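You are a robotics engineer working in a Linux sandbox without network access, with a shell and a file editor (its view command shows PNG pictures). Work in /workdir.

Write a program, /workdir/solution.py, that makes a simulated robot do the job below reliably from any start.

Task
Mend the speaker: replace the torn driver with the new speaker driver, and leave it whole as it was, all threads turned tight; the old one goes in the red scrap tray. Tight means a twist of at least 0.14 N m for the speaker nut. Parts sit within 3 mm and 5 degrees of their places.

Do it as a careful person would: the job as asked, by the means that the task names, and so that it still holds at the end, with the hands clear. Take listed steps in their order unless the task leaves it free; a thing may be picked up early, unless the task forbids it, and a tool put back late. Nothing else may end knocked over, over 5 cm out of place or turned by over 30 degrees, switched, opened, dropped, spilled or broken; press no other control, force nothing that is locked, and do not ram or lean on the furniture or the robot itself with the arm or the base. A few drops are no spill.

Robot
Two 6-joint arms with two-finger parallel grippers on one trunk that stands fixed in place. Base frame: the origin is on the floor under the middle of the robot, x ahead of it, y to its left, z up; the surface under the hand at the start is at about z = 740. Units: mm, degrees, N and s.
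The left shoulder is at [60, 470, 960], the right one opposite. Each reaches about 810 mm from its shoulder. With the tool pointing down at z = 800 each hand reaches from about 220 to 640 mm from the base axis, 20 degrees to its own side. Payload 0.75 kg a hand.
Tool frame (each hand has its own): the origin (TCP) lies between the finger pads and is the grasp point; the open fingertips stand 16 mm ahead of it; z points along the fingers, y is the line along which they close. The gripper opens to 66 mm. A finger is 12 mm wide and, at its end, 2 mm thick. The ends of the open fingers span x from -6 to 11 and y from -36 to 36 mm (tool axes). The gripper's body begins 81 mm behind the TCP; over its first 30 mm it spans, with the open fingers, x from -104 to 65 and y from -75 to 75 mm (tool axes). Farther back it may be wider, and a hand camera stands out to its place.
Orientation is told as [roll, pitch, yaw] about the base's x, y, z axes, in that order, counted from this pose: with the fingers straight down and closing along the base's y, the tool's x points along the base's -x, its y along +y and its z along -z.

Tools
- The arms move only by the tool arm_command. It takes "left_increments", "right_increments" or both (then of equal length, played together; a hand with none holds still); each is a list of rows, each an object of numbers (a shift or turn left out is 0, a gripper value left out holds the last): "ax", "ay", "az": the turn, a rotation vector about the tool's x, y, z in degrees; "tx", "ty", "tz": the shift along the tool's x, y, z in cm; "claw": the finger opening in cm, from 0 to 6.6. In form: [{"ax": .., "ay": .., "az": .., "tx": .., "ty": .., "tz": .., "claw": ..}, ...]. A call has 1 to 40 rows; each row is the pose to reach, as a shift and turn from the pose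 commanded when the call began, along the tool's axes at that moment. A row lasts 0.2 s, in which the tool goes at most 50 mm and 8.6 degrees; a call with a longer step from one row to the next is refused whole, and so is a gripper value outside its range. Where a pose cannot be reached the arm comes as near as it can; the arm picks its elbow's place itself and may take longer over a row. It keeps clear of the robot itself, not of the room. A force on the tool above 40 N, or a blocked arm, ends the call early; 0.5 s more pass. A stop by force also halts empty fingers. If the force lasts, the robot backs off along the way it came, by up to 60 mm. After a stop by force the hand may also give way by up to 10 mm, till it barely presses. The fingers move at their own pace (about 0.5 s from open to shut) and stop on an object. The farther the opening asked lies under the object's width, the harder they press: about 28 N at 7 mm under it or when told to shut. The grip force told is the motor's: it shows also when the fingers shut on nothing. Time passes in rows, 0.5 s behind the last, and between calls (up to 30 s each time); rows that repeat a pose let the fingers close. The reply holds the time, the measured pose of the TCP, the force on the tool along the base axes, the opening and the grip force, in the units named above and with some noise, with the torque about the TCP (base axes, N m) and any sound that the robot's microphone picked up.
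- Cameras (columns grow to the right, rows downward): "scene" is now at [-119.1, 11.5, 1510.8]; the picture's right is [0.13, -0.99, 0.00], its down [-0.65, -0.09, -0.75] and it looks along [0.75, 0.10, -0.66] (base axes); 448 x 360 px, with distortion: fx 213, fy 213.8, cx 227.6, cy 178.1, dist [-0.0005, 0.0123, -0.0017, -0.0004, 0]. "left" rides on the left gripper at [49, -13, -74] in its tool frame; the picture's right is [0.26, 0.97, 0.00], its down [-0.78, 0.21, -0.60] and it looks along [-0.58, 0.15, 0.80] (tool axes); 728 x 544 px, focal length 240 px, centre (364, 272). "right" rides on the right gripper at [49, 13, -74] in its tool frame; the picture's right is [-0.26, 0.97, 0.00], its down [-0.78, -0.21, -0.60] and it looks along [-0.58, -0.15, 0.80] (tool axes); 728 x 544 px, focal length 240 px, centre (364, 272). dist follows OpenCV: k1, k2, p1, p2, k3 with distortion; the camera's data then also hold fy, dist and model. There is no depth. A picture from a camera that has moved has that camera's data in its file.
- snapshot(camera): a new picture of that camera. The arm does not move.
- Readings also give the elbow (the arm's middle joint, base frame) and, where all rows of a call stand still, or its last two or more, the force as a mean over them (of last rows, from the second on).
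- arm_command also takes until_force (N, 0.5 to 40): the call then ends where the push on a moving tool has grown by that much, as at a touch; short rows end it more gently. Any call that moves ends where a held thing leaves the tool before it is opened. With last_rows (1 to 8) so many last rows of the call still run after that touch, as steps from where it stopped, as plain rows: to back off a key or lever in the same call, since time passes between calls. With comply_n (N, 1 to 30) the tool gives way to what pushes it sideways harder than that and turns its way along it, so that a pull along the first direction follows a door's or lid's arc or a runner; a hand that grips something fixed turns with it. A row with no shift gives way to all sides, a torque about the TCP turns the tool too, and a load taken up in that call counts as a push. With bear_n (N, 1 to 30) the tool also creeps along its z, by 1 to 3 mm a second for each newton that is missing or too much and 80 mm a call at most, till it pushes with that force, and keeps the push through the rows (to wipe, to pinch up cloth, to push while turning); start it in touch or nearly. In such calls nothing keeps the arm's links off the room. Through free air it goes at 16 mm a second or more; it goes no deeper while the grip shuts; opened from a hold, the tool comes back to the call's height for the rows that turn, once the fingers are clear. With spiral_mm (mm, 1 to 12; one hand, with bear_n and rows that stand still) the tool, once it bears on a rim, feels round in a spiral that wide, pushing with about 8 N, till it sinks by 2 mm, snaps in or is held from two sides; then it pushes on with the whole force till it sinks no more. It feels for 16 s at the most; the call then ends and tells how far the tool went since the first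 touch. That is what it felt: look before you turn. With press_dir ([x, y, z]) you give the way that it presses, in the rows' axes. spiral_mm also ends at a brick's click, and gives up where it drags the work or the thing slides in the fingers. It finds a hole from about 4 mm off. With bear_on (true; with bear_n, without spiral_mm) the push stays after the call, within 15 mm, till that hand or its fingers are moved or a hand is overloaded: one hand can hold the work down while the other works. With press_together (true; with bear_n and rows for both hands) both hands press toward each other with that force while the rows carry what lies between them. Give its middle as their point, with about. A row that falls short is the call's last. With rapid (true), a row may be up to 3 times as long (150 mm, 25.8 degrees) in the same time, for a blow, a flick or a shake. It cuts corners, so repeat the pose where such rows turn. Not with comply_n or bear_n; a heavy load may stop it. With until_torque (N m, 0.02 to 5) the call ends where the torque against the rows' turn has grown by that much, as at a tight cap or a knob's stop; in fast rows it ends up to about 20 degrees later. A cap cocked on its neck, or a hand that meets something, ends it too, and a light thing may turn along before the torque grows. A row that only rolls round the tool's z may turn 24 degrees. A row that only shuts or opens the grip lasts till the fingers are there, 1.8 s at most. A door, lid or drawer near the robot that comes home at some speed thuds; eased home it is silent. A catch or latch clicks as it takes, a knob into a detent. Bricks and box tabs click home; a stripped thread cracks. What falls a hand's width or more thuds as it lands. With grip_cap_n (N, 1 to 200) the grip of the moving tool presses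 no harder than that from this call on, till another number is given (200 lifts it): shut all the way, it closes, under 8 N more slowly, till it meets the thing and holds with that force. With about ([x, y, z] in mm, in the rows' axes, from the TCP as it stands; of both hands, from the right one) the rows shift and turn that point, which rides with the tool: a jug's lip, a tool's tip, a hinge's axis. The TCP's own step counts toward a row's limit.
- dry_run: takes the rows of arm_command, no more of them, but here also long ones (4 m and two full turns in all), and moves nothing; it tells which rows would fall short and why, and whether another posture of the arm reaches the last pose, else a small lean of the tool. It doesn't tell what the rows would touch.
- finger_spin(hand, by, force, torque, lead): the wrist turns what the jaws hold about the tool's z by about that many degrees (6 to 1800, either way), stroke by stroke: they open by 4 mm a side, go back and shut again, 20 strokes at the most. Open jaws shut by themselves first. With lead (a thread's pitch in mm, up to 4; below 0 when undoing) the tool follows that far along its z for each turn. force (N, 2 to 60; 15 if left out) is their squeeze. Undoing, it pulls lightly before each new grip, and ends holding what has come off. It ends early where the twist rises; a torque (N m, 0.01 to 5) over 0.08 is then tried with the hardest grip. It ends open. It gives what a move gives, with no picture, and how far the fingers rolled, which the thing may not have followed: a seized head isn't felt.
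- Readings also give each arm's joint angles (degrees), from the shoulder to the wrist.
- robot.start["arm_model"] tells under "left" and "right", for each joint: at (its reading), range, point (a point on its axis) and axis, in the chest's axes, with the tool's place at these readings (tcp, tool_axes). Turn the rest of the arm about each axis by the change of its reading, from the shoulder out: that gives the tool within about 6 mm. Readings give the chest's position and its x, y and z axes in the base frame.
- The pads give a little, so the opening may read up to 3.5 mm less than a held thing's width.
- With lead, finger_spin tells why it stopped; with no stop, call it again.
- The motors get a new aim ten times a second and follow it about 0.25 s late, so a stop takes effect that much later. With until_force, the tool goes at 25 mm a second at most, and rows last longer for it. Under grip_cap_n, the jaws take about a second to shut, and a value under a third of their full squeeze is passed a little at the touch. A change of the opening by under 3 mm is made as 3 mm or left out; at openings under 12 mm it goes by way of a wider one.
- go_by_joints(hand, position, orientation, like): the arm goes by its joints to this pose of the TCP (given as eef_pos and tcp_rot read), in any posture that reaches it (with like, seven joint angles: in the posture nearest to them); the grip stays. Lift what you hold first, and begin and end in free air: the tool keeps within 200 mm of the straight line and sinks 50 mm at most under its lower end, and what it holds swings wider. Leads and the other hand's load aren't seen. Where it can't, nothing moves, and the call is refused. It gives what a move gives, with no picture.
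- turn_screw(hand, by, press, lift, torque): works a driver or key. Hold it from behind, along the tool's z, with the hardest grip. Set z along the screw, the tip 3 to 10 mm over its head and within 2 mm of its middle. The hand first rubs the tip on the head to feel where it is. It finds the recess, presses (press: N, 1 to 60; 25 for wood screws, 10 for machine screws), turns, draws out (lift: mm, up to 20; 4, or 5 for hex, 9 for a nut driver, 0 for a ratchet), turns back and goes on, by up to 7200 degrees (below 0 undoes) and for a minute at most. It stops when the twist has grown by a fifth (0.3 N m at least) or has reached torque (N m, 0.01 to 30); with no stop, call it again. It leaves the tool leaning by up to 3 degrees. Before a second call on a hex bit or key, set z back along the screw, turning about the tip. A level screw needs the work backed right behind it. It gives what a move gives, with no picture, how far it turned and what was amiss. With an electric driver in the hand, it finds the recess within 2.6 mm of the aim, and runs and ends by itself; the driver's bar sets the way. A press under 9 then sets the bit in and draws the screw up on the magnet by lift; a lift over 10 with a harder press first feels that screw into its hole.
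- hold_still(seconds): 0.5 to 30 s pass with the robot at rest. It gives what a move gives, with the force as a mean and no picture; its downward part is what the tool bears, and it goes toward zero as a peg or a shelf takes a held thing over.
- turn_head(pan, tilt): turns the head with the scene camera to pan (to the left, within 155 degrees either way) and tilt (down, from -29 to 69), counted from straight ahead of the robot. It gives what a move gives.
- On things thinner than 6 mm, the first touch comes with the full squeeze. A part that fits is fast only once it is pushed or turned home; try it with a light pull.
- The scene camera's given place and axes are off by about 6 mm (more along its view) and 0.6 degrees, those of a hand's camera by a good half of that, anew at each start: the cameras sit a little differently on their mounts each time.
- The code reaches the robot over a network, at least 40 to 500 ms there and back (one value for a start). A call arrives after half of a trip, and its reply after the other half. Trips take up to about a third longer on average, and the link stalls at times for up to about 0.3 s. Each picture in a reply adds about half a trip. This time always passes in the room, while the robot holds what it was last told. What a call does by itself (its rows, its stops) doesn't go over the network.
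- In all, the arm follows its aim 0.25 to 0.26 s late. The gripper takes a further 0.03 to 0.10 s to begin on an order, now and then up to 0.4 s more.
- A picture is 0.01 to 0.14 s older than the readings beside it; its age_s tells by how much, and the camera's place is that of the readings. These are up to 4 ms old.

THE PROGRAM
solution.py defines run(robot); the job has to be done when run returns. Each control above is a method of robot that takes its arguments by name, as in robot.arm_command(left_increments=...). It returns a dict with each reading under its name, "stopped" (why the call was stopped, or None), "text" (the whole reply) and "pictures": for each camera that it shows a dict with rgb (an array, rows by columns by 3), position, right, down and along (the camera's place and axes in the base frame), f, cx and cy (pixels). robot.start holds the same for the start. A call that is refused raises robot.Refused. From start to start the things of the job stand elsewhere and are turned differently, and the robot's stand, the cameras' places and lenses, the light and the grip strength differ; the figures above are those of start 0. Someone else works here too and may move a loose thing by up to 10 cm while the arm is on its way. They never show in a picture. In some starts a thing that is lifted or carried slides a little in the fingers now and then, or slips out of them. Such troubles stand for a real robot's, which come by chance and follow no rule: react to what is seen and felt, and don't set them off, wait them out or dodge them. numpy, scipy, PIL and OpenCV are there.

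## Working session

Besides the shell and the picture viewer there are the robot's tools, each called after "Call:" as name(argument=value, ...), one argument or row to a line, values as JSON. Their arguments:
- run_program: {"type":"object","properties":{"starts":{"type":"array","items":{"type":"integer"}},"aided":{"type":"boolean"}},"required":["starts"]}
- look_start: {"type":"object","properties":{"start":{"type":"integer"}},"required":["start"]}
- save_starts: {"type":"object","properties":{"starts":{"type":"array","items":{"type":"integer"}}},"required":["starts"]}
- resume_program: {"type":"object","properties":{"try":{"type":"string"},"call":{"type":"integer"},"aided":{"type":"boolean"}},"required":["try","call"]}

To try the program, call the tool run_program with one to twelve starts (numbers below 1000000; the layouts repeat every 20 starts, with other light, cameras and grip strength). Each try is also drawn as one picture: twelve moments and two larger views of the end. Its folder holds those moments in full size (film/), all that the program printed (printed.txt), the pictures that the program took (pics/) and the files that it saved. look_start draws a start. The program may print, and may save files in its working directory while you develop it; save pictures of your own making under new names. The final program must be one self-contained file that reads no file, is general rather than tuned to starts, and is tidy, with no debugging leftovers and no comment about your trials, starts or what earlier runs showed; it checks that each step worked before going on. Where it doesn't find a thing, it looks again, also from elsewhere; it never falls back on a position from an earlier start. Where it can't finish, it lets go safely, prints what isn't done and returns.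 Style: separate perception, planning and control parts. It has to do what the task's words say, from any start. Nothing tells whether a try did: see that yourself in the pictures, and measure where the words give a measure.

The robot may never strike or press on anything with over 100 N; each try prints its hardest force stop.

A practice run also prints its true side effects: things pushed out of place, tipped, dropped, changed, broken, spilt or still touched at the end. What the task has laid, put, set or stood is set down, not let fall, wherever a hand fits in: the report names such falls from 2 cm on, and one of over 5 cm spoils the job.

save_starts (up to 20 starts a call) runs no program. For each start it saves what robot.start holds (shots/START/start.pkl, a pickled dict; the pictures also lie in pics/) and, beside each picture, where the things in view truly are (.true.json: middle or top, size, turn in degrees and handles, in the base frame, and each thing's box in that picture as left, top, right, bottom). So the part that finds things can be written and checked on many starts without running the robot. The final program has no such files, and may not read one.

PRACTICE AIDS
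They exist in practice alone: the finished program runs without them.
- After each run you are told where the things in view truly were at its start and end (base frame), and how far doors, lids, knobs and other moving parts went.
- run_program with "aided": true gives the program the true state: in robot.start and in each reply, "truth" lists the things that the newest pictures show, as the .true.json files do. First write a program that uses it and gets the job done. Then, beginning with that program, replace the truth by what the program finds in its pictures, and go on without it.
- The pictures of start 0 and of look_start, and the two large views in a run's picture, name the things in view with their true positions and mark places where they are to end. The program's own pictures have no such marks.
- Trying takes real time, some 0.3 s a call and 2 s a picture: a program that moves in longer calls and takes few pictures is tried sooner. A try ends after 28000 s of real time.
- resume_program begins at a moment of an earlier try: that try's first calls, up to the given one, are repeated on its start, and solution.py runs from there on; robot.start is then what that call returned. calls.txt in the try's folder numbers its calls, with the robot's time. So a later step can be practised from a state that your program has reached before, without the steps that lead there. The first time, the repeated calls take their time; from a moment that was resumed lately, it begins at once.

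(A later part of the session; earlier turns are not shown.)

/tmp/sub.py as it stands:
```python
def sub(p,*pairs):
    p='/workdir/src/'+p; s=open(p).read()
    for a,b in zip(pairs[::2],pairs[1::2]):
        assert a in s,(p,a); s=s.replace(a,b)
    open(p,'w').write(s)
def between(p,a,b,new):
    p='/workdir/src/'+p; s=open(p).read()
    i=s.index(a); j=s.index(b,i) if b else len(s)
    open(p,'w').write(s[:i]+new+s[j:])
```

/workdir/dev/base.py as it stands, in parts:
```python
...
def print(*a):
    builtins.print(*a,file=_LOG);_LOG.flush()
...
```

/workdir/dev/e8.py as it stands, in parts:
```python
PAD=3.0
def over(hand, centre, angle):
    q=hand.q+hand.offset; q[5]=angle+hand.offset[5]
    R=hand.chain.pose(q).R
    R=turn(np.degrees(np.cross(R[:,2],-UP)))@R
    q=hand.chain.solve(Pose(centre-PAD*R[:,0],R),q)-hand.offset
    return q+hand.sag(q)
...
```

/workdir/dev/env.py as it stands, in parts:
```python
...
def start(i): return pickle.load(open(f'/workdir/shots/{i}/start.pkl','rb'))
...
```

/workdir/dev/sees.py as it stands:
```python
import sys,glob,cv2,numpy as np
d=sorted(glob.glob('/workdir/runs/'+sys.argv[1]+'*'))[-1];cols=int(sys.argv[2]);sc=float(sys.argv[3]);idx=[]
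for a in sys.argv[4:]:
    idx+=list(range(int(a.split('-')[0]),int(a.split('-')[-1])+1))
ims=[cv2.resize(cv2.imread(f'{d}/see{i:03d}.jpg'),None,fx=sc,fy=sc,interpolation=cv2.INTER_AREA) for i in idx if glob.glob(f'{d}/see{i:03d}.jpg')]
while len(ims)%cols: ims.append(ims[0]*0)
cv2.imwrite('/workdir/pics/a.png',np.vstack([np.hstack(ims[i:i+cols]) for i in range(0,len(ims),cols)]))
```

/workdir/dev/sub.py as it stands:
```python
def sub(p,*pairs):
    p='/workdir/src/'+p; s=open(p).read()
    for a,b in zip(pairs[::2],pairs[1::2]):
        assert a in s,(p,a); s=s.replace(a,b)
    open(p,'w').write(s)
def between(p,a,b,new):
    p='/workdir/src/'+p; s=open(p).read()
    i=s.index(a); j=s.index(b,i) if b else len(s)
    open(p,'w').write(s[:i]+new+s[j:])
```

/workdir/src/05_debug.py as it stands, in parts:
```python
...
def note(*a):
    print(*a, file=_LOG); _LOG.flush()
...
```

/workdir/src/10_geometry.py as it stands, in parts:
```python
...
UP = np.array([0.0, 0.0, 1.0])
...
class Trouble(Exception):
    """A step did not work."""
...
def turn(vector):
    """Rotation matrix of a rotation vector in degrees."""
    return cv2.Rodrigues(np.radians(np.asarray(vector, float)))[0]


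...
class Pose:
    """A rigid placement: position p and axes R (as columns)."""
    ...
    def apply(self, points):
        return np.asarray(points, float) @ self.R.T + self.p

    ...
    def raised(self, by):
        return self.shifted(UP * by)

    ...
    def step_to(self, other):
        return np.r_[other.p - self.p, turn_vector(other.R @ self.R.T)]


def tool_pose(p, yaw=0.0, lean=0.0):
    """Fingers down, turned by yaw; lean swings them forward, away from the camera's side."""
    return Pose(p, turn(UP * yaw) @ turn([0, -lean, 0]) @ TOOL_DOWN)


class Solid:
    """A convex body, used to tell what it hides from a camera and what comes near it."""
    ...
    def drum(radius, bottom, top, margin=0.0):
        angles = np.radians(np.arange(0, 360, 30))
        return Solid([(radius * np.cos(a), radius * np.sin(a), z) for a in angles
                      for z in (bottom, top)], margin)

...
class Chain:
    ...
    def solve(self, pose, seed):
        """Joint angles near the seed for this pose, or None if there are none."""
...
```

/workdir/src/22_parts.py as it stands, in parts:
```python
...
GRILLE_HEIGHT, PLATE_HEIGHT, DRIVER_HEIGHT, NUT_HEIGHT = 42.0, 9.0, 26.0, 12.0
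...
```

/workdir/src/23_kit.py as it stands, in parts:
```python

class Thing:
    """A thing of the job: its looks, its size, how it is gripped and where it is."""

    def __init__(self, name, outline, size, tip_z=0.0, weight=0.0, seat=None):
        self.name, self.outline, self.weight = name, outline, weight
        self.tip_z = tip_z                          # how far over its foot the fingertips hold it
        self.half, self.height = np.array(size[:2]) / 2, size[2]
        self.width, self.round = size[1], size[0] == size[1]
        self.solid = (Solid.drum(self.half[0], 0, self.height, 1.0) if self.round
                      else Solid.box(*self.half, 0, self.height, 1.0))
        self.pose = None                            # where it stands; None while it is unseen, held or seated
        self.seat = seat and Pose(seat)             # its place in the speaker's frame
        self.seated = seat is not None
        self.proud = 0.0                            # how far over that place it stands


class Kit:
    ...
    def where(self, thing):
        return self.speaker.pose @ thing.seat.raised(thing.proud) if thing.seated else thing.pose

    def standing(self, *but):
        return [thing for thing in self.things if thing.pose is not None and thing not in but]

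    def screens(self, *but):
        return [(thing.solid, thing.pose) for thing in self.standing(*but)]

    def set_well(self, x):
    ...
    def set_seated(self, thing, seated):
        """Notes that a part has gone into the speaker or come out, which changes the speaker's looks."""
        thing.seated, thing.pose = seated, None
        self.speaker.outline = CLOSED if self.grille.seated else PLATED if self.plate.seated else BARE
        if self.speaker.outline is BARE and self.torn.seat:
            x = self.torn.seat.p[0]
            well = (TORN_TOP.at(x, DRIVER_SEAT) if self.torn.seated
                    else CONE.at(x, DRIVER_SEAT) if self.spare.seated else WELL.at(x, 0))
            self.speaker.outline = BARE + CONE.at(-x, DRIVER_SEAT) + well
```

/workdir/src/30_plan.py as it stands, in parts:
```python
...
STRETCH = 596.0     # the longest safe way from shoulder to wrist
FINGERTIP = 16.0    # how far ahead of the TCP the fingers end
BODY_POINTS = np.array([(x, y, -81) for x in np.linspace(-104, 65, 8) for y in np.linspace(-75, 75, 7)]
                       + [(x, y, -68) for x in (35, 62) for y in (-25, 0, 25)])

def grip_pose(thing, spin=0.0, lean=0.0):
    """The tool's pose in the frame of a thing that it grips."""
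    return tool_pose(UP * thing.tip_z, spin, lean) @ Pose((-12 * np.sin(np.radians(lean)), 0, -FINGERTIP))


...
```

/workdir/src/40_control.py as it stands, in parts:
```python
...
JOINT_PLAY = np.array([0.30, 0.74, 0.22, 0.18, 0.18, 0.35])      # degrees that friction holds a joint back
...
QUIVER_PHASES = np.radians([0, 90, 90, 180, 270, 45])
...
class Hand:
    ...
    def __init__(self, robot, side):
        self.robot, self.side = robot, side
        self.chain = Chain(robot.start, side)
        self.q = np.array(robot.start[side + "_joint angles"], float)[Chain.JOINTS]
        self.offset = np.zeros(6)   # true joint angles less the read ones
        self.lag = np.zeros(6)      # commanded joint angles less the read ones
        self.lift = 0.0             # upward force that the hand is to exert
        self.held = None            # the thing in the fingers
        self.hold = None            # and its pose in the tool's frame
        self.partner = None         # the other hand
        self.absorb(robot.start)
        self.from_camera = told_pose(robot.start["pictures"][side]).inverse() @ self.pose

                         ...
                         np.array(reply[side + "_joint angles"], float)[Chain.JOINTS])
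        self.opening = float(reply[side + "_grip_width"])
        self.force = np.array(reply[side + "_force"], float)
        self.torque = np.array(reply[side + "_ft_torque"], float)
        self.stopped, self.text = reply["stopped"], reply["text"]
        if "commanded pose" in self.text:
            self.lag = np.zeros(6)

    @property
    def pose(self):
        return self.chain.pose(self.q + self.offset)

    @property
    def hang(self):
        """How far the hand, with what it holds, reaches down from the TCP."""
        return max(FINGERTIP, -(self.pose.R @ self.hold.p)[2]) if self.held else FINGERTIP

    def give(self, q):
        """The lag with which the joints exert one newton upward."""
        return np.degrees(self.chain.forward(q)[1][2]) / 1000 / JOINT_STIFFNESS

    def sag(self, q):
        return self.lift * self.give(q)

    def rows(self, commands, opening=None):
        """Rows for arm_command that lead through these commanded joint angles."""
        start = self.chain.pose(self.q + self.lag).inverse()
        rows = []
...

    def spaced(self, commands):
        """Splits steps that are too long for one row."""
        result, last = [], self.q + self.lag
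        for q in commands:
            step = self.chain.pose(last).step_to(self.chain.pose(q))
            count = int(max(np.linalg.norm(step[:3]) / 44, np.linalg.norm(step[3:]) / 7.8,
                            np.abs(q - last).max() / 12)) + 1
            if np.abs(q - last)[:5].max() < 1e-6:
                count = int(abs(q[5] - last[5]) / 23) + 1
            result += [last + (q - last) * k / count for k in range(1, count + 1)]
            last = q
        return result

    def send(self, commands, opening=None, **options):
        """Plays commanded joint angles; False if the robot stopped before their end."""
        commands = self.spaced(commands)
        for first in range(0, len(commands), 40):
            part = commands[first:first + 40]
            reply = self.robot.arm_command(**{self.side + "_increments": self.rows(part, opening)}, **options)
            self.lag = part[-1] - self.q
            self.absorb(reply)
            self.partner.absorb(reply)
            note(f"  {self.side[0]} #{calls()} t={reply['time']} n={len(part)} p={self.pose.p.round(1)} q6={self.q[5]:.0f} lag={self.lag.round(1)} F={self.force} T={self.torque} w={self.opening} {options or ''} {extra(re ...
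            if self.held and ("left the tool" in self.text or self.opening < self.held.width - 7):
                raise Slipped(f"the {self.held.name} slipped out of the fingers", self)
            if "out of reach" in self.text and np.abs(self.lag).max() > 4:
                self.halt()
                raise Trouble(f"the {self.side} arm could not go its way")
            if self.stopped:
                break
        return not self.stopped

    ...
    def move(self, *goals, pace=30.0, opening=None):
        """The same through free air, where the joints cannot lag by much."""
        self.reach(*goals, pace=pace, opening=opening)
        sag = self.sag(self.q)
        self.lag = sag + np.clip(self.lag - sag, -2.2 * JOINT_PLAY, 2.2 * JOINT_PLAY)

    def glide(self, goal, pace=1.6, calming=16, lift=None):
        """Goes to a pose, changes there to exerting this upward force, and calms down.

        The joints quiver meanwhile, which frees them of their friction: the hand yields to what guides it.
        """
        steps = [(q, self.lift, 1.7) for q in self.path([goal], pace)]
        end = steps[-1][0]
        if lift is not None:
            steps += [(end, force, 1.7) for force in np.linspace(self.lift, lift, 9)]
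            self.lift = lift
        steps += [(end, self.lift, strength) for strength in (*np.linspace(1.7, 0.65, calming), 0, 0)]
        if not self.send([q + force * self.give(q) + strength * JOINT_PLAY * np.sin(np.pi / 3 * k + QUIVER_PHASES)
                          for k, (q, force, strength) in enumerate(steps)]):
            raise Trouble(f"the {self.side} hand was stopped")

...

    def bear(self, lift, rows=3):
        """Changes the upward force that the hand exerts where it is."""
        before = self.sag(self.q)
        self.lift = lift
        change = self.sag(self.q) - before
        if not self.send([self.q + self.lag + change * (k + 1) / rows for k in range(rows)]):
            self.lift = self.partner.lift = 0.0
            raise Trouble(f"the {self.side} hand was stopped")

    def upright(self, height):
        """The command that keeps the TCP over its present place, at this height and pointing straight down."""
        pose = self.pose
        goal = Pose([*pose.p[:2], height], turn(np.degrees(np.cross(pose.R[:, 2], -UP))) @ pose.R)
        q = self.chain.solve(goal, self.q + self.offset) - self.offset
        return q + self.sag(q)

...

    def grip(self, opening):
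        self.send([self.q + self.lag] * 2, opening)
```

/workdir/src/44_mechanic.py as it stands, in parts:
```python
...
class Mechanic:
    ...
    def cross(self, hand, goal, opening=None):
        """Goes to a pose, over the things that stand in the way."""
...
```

```bash
cd /workdir; python3 dev/sees.py 028_start5 2 1.0 71-74; for r in 028_start5 028_start13; do echo $r; grep -B1 "settle" runs/$r/log.txt | grep -v '^--' | awk '/settle/{printf "%s %s\n", h, $0} !/settle/{h=$1" "$2}' | sed 's/  */ /g; s/settle//' | cut -c1-32 | paste - - - - ; done; cat runs/02[6-8]*/log.txt | grep '^SEE' | grep surprise | awk '{split($0,a,"share="); s=substr(a[2],1,4); if (s<0.8) print}' | sed 's/  */ /g' | cut -c1-110
```

```text
028_start5
l #12  [ 1.2 -2.5 6.7 -0.6 -0.1 	l #13  [-0.1 -0.8 1.3 -0. 0.1 0.	l #28  [-1.1 0.6 0.4 0.2 -0. 0.1	l #29  [-0.2 -0.1 0.4 0. 0.1 -0.
l #46  [ 0.2 0.3 -0.1 -0.1 -0. 0	r #51  [-2.5 0.8 0.8 -0. 0.2 0.2	r #52  [-0.8 -0.7 -0.2 -0.1 0.2 	l #81  [ 0. -0.8 1.6 -0.3 0. -0.
l #139  [ 1. 0.7 -3.4 0.5 0.1 0.	l #140  [ 0. 0.7 -0.4 -0. 0. -0.	l #198  [ 0.6 -0.6 0.2 -0.3 0.2 	r #218  [-2.9 2.3 6.3 0.6 -0.2 0
r #219  [-1.1 1. 3.2 0.1 0.1 0.2	l #237  [ 0. -1.5 0.7 -0.1 -0. -	l #238  [-0.3 -0.8 0.7 -0.1 0.1 	l #250  [ 1.3 -1. 3.4 -0.4 -0.3 
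l #251  [ 0. -1.6 1.6 -0.1 -0.3 	l #263  [-0.1 0.8 -0.7 0.2 0.2 0	l #274  [ 0.5 0.5 1.5 -0.1 0.1 -	l #286  [-1.6 2.5 -1.9 0.5 0.4 -
l #287  [-1.2 0.2 -1.4 0.2 0.1 0	l #299  [-0.4 -0.1 6.2 -0.4 -0.3	l #300  [-0. -1. -0.1 -0.1 -0.2 	l #314  [-0.2 -0.2 1.7 -0. 0.1 -
l #354  [ 0. 0.5 -3.3 0.2 0.2 -0	l #355  [-0.2 1. -1. 0.3 0.2 0.2	l #372  [ 3.2 1.8 2.8 -0.1 -0.2 	l #373  [ 1.1 -0.1 0.2 -0.1 -0. 
l #387  [-2. 1.9 -1. 0.3 0.2 -0.	l #388  [ 0.5 0.2 0.4 -0. 0. 0.1	l #402  [ 1. -0.6 -0. -0.1 -0.2 	l #403  [ 0.2 -0.9 -1.3 0. 0.1 -
l #448  [-1.6 -2.8 5.7 -0.9 -0.5	l #449  [ 0.6 -1.2 3.6 -0.5 -0.1	l #470  [ 1.1 1.3 0.2 0.4 -0.2 -	l #471  [ 1.3 -0.5 2.7 -0.2 -0.5
l #482  [-2.2 2.4 -2.1 0.6 0.7 -	l #483  [-0.2 -0.2 -2.7 0.1 0.2 	l #504  [-0.7 0.3 -1. 0.2 0.1 -0	
028_start13
r #13  [-1. 2.2 5.2 0.6 -0.1 -0.	r #14  [ 0.4 1.9 1.3 0.3 -0.3 0.	r #15  [ 1.6 -0. 0.9 0.3 -0.2 -0	l #31  [-0.5 -0.8 4.6 -0.4 -0.1 
l #32  [-0.1 -0.3 0.7 -0.1 -0.1 	l #49  [ 1.4 -0.9 0.5 -0.1 -0.1 	l #50  [-0.6 1.1 -1. 0.3 0.4 -0.	r #55  [-4.1 2.1 -2.5 0.2 0.2 0.
r #56  [-2. -0.4 -1. -0.4 0.3 -0	r #57  [ 0.6 0.3 0.6 0. -0.1 -0.	l #86  [-1.5 0.9 0.9 0. 0.2 -0.4	l #87  [-0.1 -1.3 0.9 -0.3 -0.2 
l #132  [ 0.4 -0.3 1.7 -0.2 0.1 	l #162  [ 0.4 2.7 -4.5 0.5 0.4 0	l #163  [ 0. -0. 0.5 0. -0.1 0.4	l #221  [-1.2 0.7 -0.5 -0.2 0.4 
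l #222  [ 0.5 -1.1 0.6 -0.1 -0.3	r #242  [-3.8 -0.9 6.4 0. -0. 0.	r #243  [-0.9 -0.5 -2.2 -0.2 0.1	r #254  [-2.9 1.7 3.6 0.6 0.1 0.
r #255  [ 0.2 1.3 4.1 0.2 -0.2 0	r #256  [-0.9 -1.7 -5.1 -0.5 0.3	r #257  [ 0.1 -0.5 -3. -0.2 0. -	r #268  [-3.3 3. 6. 0.6 -0.2 0.2
r #269  [-0.3 -0.1 2.2 0.2 -0.1 	l #287  [ 0.5 -2.3 6.6 -0.6 -0.1	l #288  [ 0.1 0.7 -0.3 0.1 -0.1 	l #300  [-1.3 0.2 -2.2 0.2 0.5 -
l #301  [-0.2 -1.3 -0.2 -0.1 0.1	l #313  [-0.8 2.5 1.3 0.2 0.3 1.	l #314  [-0.7 0.2 -1.7 0. 0.1 0.	l #325  [-1. -1.5 4.2 -0.4 -0.2 
l #326  [ 0.4 -0. -0.2 -0. 0.1 -	l #338  [-0.3 1.4 -1.3 0.6 0.1 -	l #339  [ 0.8 0.6 -0.1 0.1 0. 0.	l #351  [ 0.7 -0.4 5.9 -0.6 -0.1
l #352  [ 0.9 -2.4 2.3 -0.6 -0.2	l #353  [-0.4 -0.2 1.4 -0. 0. -0	l #367  [-0.7 0. -1.1 0. 0. -0.2	l #394  [ 0.4 0.5 -1.4 0.1 0. 0.
l #422  [-2.7 0.9 -0.3 0.3 0.5 0	l #423  [ 0.5 0.3 1.6 0. -0.1 0.	l #435  [-0.6 -0.7 0.3 -0.1 0.1 	l #449  [ 1.6 -1. 0.5 -0.4 -0.2 
l #450  [ 0.1 -0.4 0. -0.1 0. 0.	l #499  [ 0.2 -1.4 2.2 -0.1 -0.2	l #500  [ 1.4 -1. 1. -0.3 -0.1 0	l #516  [ 0. 1.4 1.7 0.1 0.1 -0.
l #517  [ 0.7 -0.4 0.4 -0. -0.1 	l #537  [-0.3 0.2 0.4 0. 0.1 -0.	l #557  [-0.6 -0.6 1.4 -0.4 -0. 	
SEE 23 l speaker n=76 share=0.79 step [ 0.2 0.8 -0.3 0.4 -0.2 -0.1] surprise 2
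SEE 75 l speaker n=0 share=0.00 step [0. 0. 0. 0. 0. 0.] surprise 0
SEE 81 l speaker n=0 share=0.00 step [0. 0. 0. 0. 0. 0.] surprise 0
SEE 87 l speaker n=0 share=0.00 step [0. 0. 0. 0. 0. 0.] surprise 0
SEE 93 l speaker n=0 share=0.00 step [0. 0. 0. 0. 0. 0.] surprise 0
SEE 109 l speaker n=168 share=0.13 step [-2.1 -4.1 -2. -0.6 -0.1 1. ] surprise 57
SEE 110 l speaker n=168 share=0.18 step [-3. -4.2 -1.5 -0.2 0.2 1.4] surprise 45
SEE 111 l speaker n=168 share=0.20 step [-3.4 -4.2 -0.7 0.1 0.2 -0.3] surprise 20
SEE 112 l speaker n=127 share=0.39 step [ 1.1 -0.3 -5.8 1. 0.3 -1.4] surprise 12
SEE 113 l speaker n=118 share=0.34 step [-13.2 -47. -4.5 0.5 0.6 -70.2] surprise 20
SEE 114 l speaker n=134 share=0.30 step [ 4. -2.6 -0.8 -0.2 0.2 -2.8] surprise 1
SEE 115 l speaker n=134 share=0.64 step [-6.4 6.6 -4.4 1.2 0.8 -0.1] surprise 5
SEE 116 l speaker n=169 share=0.47 step [-0.9 1.5 3.4 1.2 1.6 -0.7] surprise 16
SEE 117 l speaker n=134 share=0.59 step [-2.8 2.1 2.5 0.8 1. -0. ] surprise 8
SEE 118 l speaker n=168 share=0.48 step [ 0.7 0.8 -0.2 1.3 1. -0.5] surprise 11
SEE 119 l speaker n=134 share=0.59 step [-0.7 1. 1.1 1.1 0.7 -0.1] surprise 5
SEE 120 l speaker n=168 share=0.51 step [ 1.2 2.2 -2. 1.4 0.8 -0.3] surprise 12
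SEE 121 l speaker n=134 share=0.68 step [-0.8 1.7 0.2 1.3 0.7 0.4] surprise 5
SEE 47 l speaker n=180 share=0.79 step [ 0.4 -0.3 0.1 -0.5 -0.4 -0.1] surprise 2
SEE 2 r new driver n=66 share=0.79 step [-35. -4.7 1.7 -0.5 0.9 0.4] surprise 1
SEE 15 r speaker n=40 share=0.78 step [-1.9 0.1 -2.5 0.3 -0.1 0.1] surprise 6
SEE 47 l new driver n=69 share=0.72 step [-0.3 0.5 -0.7 -0. -0. 0. ] surprise 2
SEE 93 l speaker n=71 share=0.79 step [ 0.4 0.4 -0.4 0.1 -0.1 -0.1] surprise 1
SEE 4 l new driver n=69 share=0.67 step [ 0.1 0.1 -0.1 -0.1 -0.1 0. ] surprise 0
SEE 39 l new driver n=69 share=0.75 step [ 0.2 0.6 -0.3 -0. 0.1 0.1] surprise 2
SEE 53 l speaker n=73 share=0.78 step [-0.1 -1.6 1.4 -0.7 1. -0.2] surprise 12
SEE 56 l nut n=27 share=0.78 step [-0.8 1. -2.5 0.1 0.2 -0. ] surprise 4
SEE 71 l speaker n=56 share=0.11 step [ 21. -6.6 -1.3 -0.5 0.1 -16.2] surprise 17
SEE 72 l speaker n=138 share=0.57 step [-18.3 -16.2 9. 0.8 -1. -14.8] surprise 31
SEE 74 l speaker n=54 share=0.78 step [ 1.2 -0.9 2. 0.6 0.1 1.9] surprise 11
SEE 76 l speaker n=55 share=0.75 step [-0.1 0.8 0.6 0.7 0.2 0.2] surprise 4
```

View /workdir/pics/a.png

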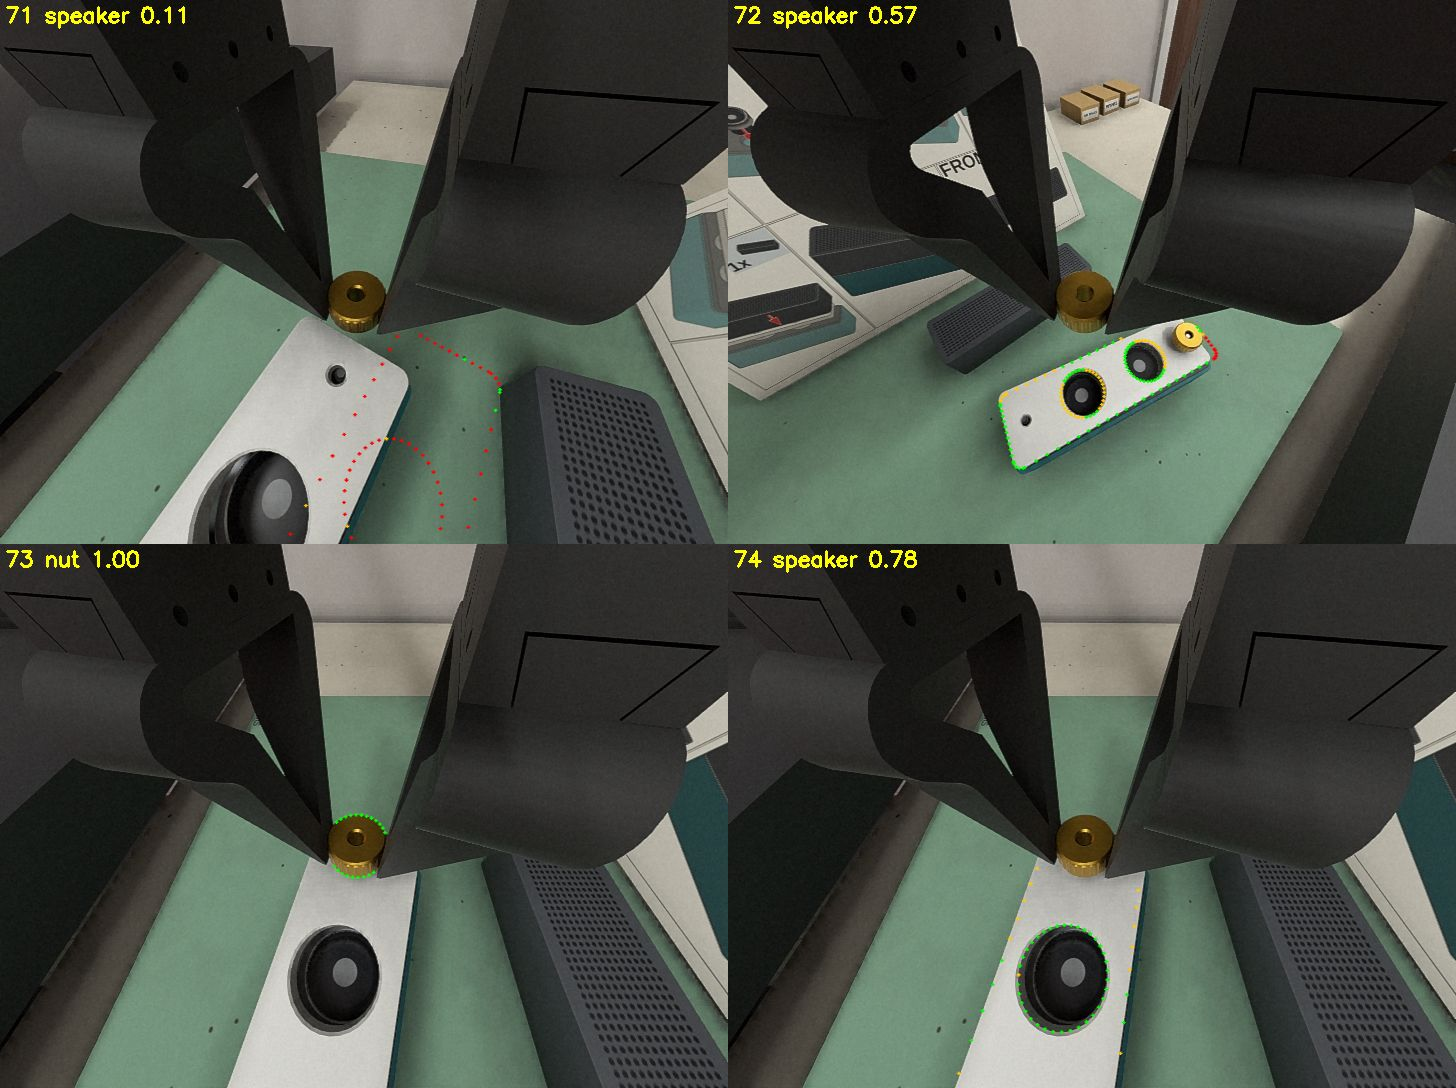

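```bash
cd /workdir && grep -h "part \[" runs/02[78]*/log.txt | sed 's/  */ /g' | cut -c1-110; python3 - <<'EOF'
import pickle
s=pickle.load(open('/workdir/shots/0/start.pkl','rb'))
print(s['arm_model']['left']['range'])
EOF
cp -r src src_bak1
cat > /tmp/ed.py <<'EOF'
exec(open('/workdir/dev/sub.py').read())
sub('30_plan.py',
'FINGERTIP = 16.0    # how far ahead of the TCP the fingers end\n',
'FINGERTIP = 16.0    # how far ahead of the TCP the fingers end\nPAD = 3.0           # the middle of the pads, along the tool\'s x\n',
'''    return tool_pose(UP * thing.tip_z, spin, lean) @ Pose((-12 * np.sin(np.radians(lean)), 0, -FINGERTIP))''',
'''    aside = PAD * np.cos(np.radians(lean)) + 10 * np.sin(np.radians(lean))
    return tool_pose(UP * thing.tip_z, spin, lean) @ Pose((-aside, 0, -FINGERTIP))''')

sub('40_control.py',
'''        self.lift = 0.0             # upward force that the hand is to exert
''','''        self.lift = 0.0             # upward force that the hand is to exert
        self.friction = 1.0         # how much more than usual the joints stick in this posture
''',
'''    @property
    def hang(self):''','''    @property
    def pads(self):
        """The point between the middles of the pads."""
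        return self.pose.apply([PAD, 0, 0])

    @property
    def twist(self):
        """The torque that the last joint exerts clockwise, seen from above, with its friction."""
        return float(-self.torque @ self.chain.pose(self.q).R[:, 2])

    @property
    def hang(self):''',
'''    def spaced(self, commands):
        """Splits steps that are too long for one row."""''','''    def spaced(self, commands, scale):
        """Splits steps that are too long for one row; rapid rows may be longer by a scale."""''',
'''                            np.abs(q - last).max() / 12)) + 1
            if np.abs(q - last)[:5].max() < 1e-6:
                count = int(abs(q[5] - last[5]) / 23) + 1
''','''                            np.abs(q - last).max() / 12) / scale) + 1
''',
'commands = self.spaced(commands)','commands = self.spaced(commands, 3.0 if "rapid" in options else 1.0)',
'w={self.opening} {options','w={self.opening} g={reply[self.side + \'_grasp_force\']} {options',
'''        self.lag = sag + np.clip(self.lag - sag, -2.2 * JOINT_PLAY, 2.2 * JOINT_PLAY)
''','''        self.lag = sag + np.clip(self.lag - sag, -2.2 * JOINT_PLAY, 2.2 * JOINT_PLAY)
        self.friction = 1.0
''')
between('40_control.py','    def glide(','    def bear(','''    def quivering(self, steps):
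        """Commands for steps of joint angles, upward force and strength of quiver.

        Quivering frees the joints of their friction: they come to rest at their command, and yield to what guides them.
        """
        return [q + force * self.give(q) + strength * self.friction * JOINT_PLAY * np.sin(np.pi / 3 * k + QUIVER_PHASES)
                for k, (q, force, strength) in enumerate(steps)]

    def glide(self, goal, pace=1.6, calming=16, lift=None):
        """Goes to a pose quivering, changes there to exerting this upward force, and calms down."""
        steps = [(q, self.lift, 1.7) for q in self.path([goal], pace)]
        end = steps[-1][0]
        if lift is not None:
            steps += [(end, force, 1.7) for force in np.linspace(self.lift, lift, 9)]
            self.lift = lift
        steps += [(end, self.lift, strength) for strength in (*np.linspace(1.7, 0.65, calming), 0, 0)]
        if not self.send(self.quivering(steps)):
            raise Trouble(f"the {self.side} hand was stopped")

    def learn_rest(self, kept):
        """At rest in free air, puts most of the lag that is left down to where the command truly stands."""
        sag = self.sag(self.q)
        self.lag = sag + kept * (self.lag - sag)

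    def settle(self, goal, tolerance=1.0, pace=8.0):
        """Comes to rest at a pose, quivering harder as long as it falls short."""
        for attempt, kept in enumerate((0.2, 0.5, 0.5, 0.6)):
            self.friction = max(self.friction, 1 + 0.2 * (attempt - 1))
            self.glide(goal, pace)
            self.learn_rest(kept)
            error = self.pose.step_to(goal)
            note(f"    settle {error.round(1)}")  # DBG
            if np.linalg.norm(error[:2]) < tolerance + 0.7 * attempt and abs(error[2]) < 1.8 + 0.2 * attempt:
                break

''')
between('40_control.py','    def upright(','    def grip(','''    def over(self, centre, angle):
        """Read joint angles with the tool upright, its pads round a point and its last joint at this angle."""
        q = np.r_[self.q[:5], angle] + self.offset
        axes = self.chain.pose(q).R
        axes = turn(np.degrees(np.cross(axes[:, 2], -UP))) @ axes
        return self.chain.solve(Pose(centre - PAD * axes[:, 0], axes), q) - self.offset

    def arc(self, centre, angle, pace):
        """The way, in steps of about pace degrees, on which the tool turns round a point to this angle."""
        angles = np.linspace(self.q[5], angle, int(abs(angle - self.q[5]) / pace) + 2)
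        return [self.over(centre, step) for step in angles[1:]]

    def spin(self, centre, angle, rows=0, **options):
        """Turns the tool briskly round a point and calms down, in at least so many rows; False if it was stopped."""
        path = self.arc(centre, angle, 21.0)
        path += path[-1:] * max(3, rows - len(path))
        strengths = np.outer([*np.linspace(1.7, 0.65, len(path) - 3), 0, 0, 0], [1, 1, 1, 1, 1, 0])
        return self.send(self.quivering(zip(path, [self.lift] * len(path), strengths)), rapid=True, **options)

    def roll(self, centre, angle, pace, rest=0, **options):
        """Turns the tool steadily round a point and rests for some rows; False if it was stopped."""
        path = self.arc(centre, angle, pace)
        return self.send([q + self.sag(q) for q in path + path[-1:] * rest], **options)

''')

# perched things
sub('22_parts.py' if 'class Thing' in open('/workdir/src/22_parts.py').read() else '23_kit.py',
'''        self.proud = 0.0                            # how far over that place it stands
''','''        self.proud = 0.0                            # how far over that place it stands
        self.perch = None                           # its pose in the speaker's frame while it lies loose on it
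''')
sub('23_kit.py',
'''        return self.speaker.pose @ thing.seat.raised(thing.proud) if thing.seated else thing.pose
''','''        inside = thing.seat.raised(thing.proud) if thing.seated else thing.perch
        return self.speaker.pose @ inside if inside else thing.pose
''',
'''        return [(thing.solid, thing.pose) for thing in self.standing(*but)]
''','''        """The solids that may hide something, with their poses."""
        return [(thing.solid, self.where(thing)) for thing in self.things
                if thing not in but and (thing.pose or thing.perch and self.speaker.pose)]

    def likes(self, part):
        """The solids, with their poses, of what sits in the speaker and could be taken for this part."""
        if part is self.spare and part.seat:
            return [(Solid.drum(24.0, 0, DRIVER_HEIGHT + 2), self.speaker.pose @ Pose(part.seat.p * [-1, 1, 1]))]
        return [(Solid.drum(15.0, 0, NUT_HEIGHT + 3), self.where(nut)) for nut in self.nuts if nut.seated and part in self.nuts]
''',
'''        thing.seated, thing.pose = seated, None
''','''        thing.seated, thing.pose, thing.perch = seated, None, None
''')
EOF
python3 /tmp/ed.py; grep -n "class Thing" src/*
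```

```text
SEE 48 l new driver n=48 share=1.00 part [ 0.5 0.6 -1.5 -0. 2.1 0. ]
SEE 57 l clamp plate n=135 share=0.99 part [ 0. -0. -0.2 -0.4 -0.4 -0. ]
SEE 66 l nut n=29 share=1.00 part [ 1.7 0.5 -1.9 1.8 -1.1 -0. ]
SEE 77 l nut n=30 share=0.87 part [ 4.1 -0.9 -5.9 -6.9 -3.1 -0.2]
SEE 81 l nut n=30 share=0.97 part [ 1.4 -0.1 -2.4 1.9 -0.2 -0. ]
SEE 90 l grille n=66 share=0.97 part [0. 0.1 0.2 0.2 0.3 0. ]
SEE 54 l new driver n=48 share=1.00 part [-0.3 0. -0.9 -0.1 1.7 -0. ]
SEE 63 l clamp plate n=133 share=0.94 part [ 0.1 -0. -0.3 -0.4 -0.2 -0. ]
SEE 46 l new driver n=48 share=1.00 part [-0.8 -0.1 -0.4 -0.2 2.4 -0. ]
SEE 55 l clamp plate n=133 share=0.95 part [ 0. -0. -0.6 -0.3 -0.2 -0. ]
SEE 95 l grille n=64 share=1.00 part [-0.1 0. 0.5 0.1 0.3 0. ]
[[-175.0, 175.0], [-104.0, 70.0], [0.0, 0.0], [2.0, 178.0], [-175.0, 175.0], [-105.0, 126.0], [-175.0, 175.0]]
src/23_kit.py:3:class Thing:
```

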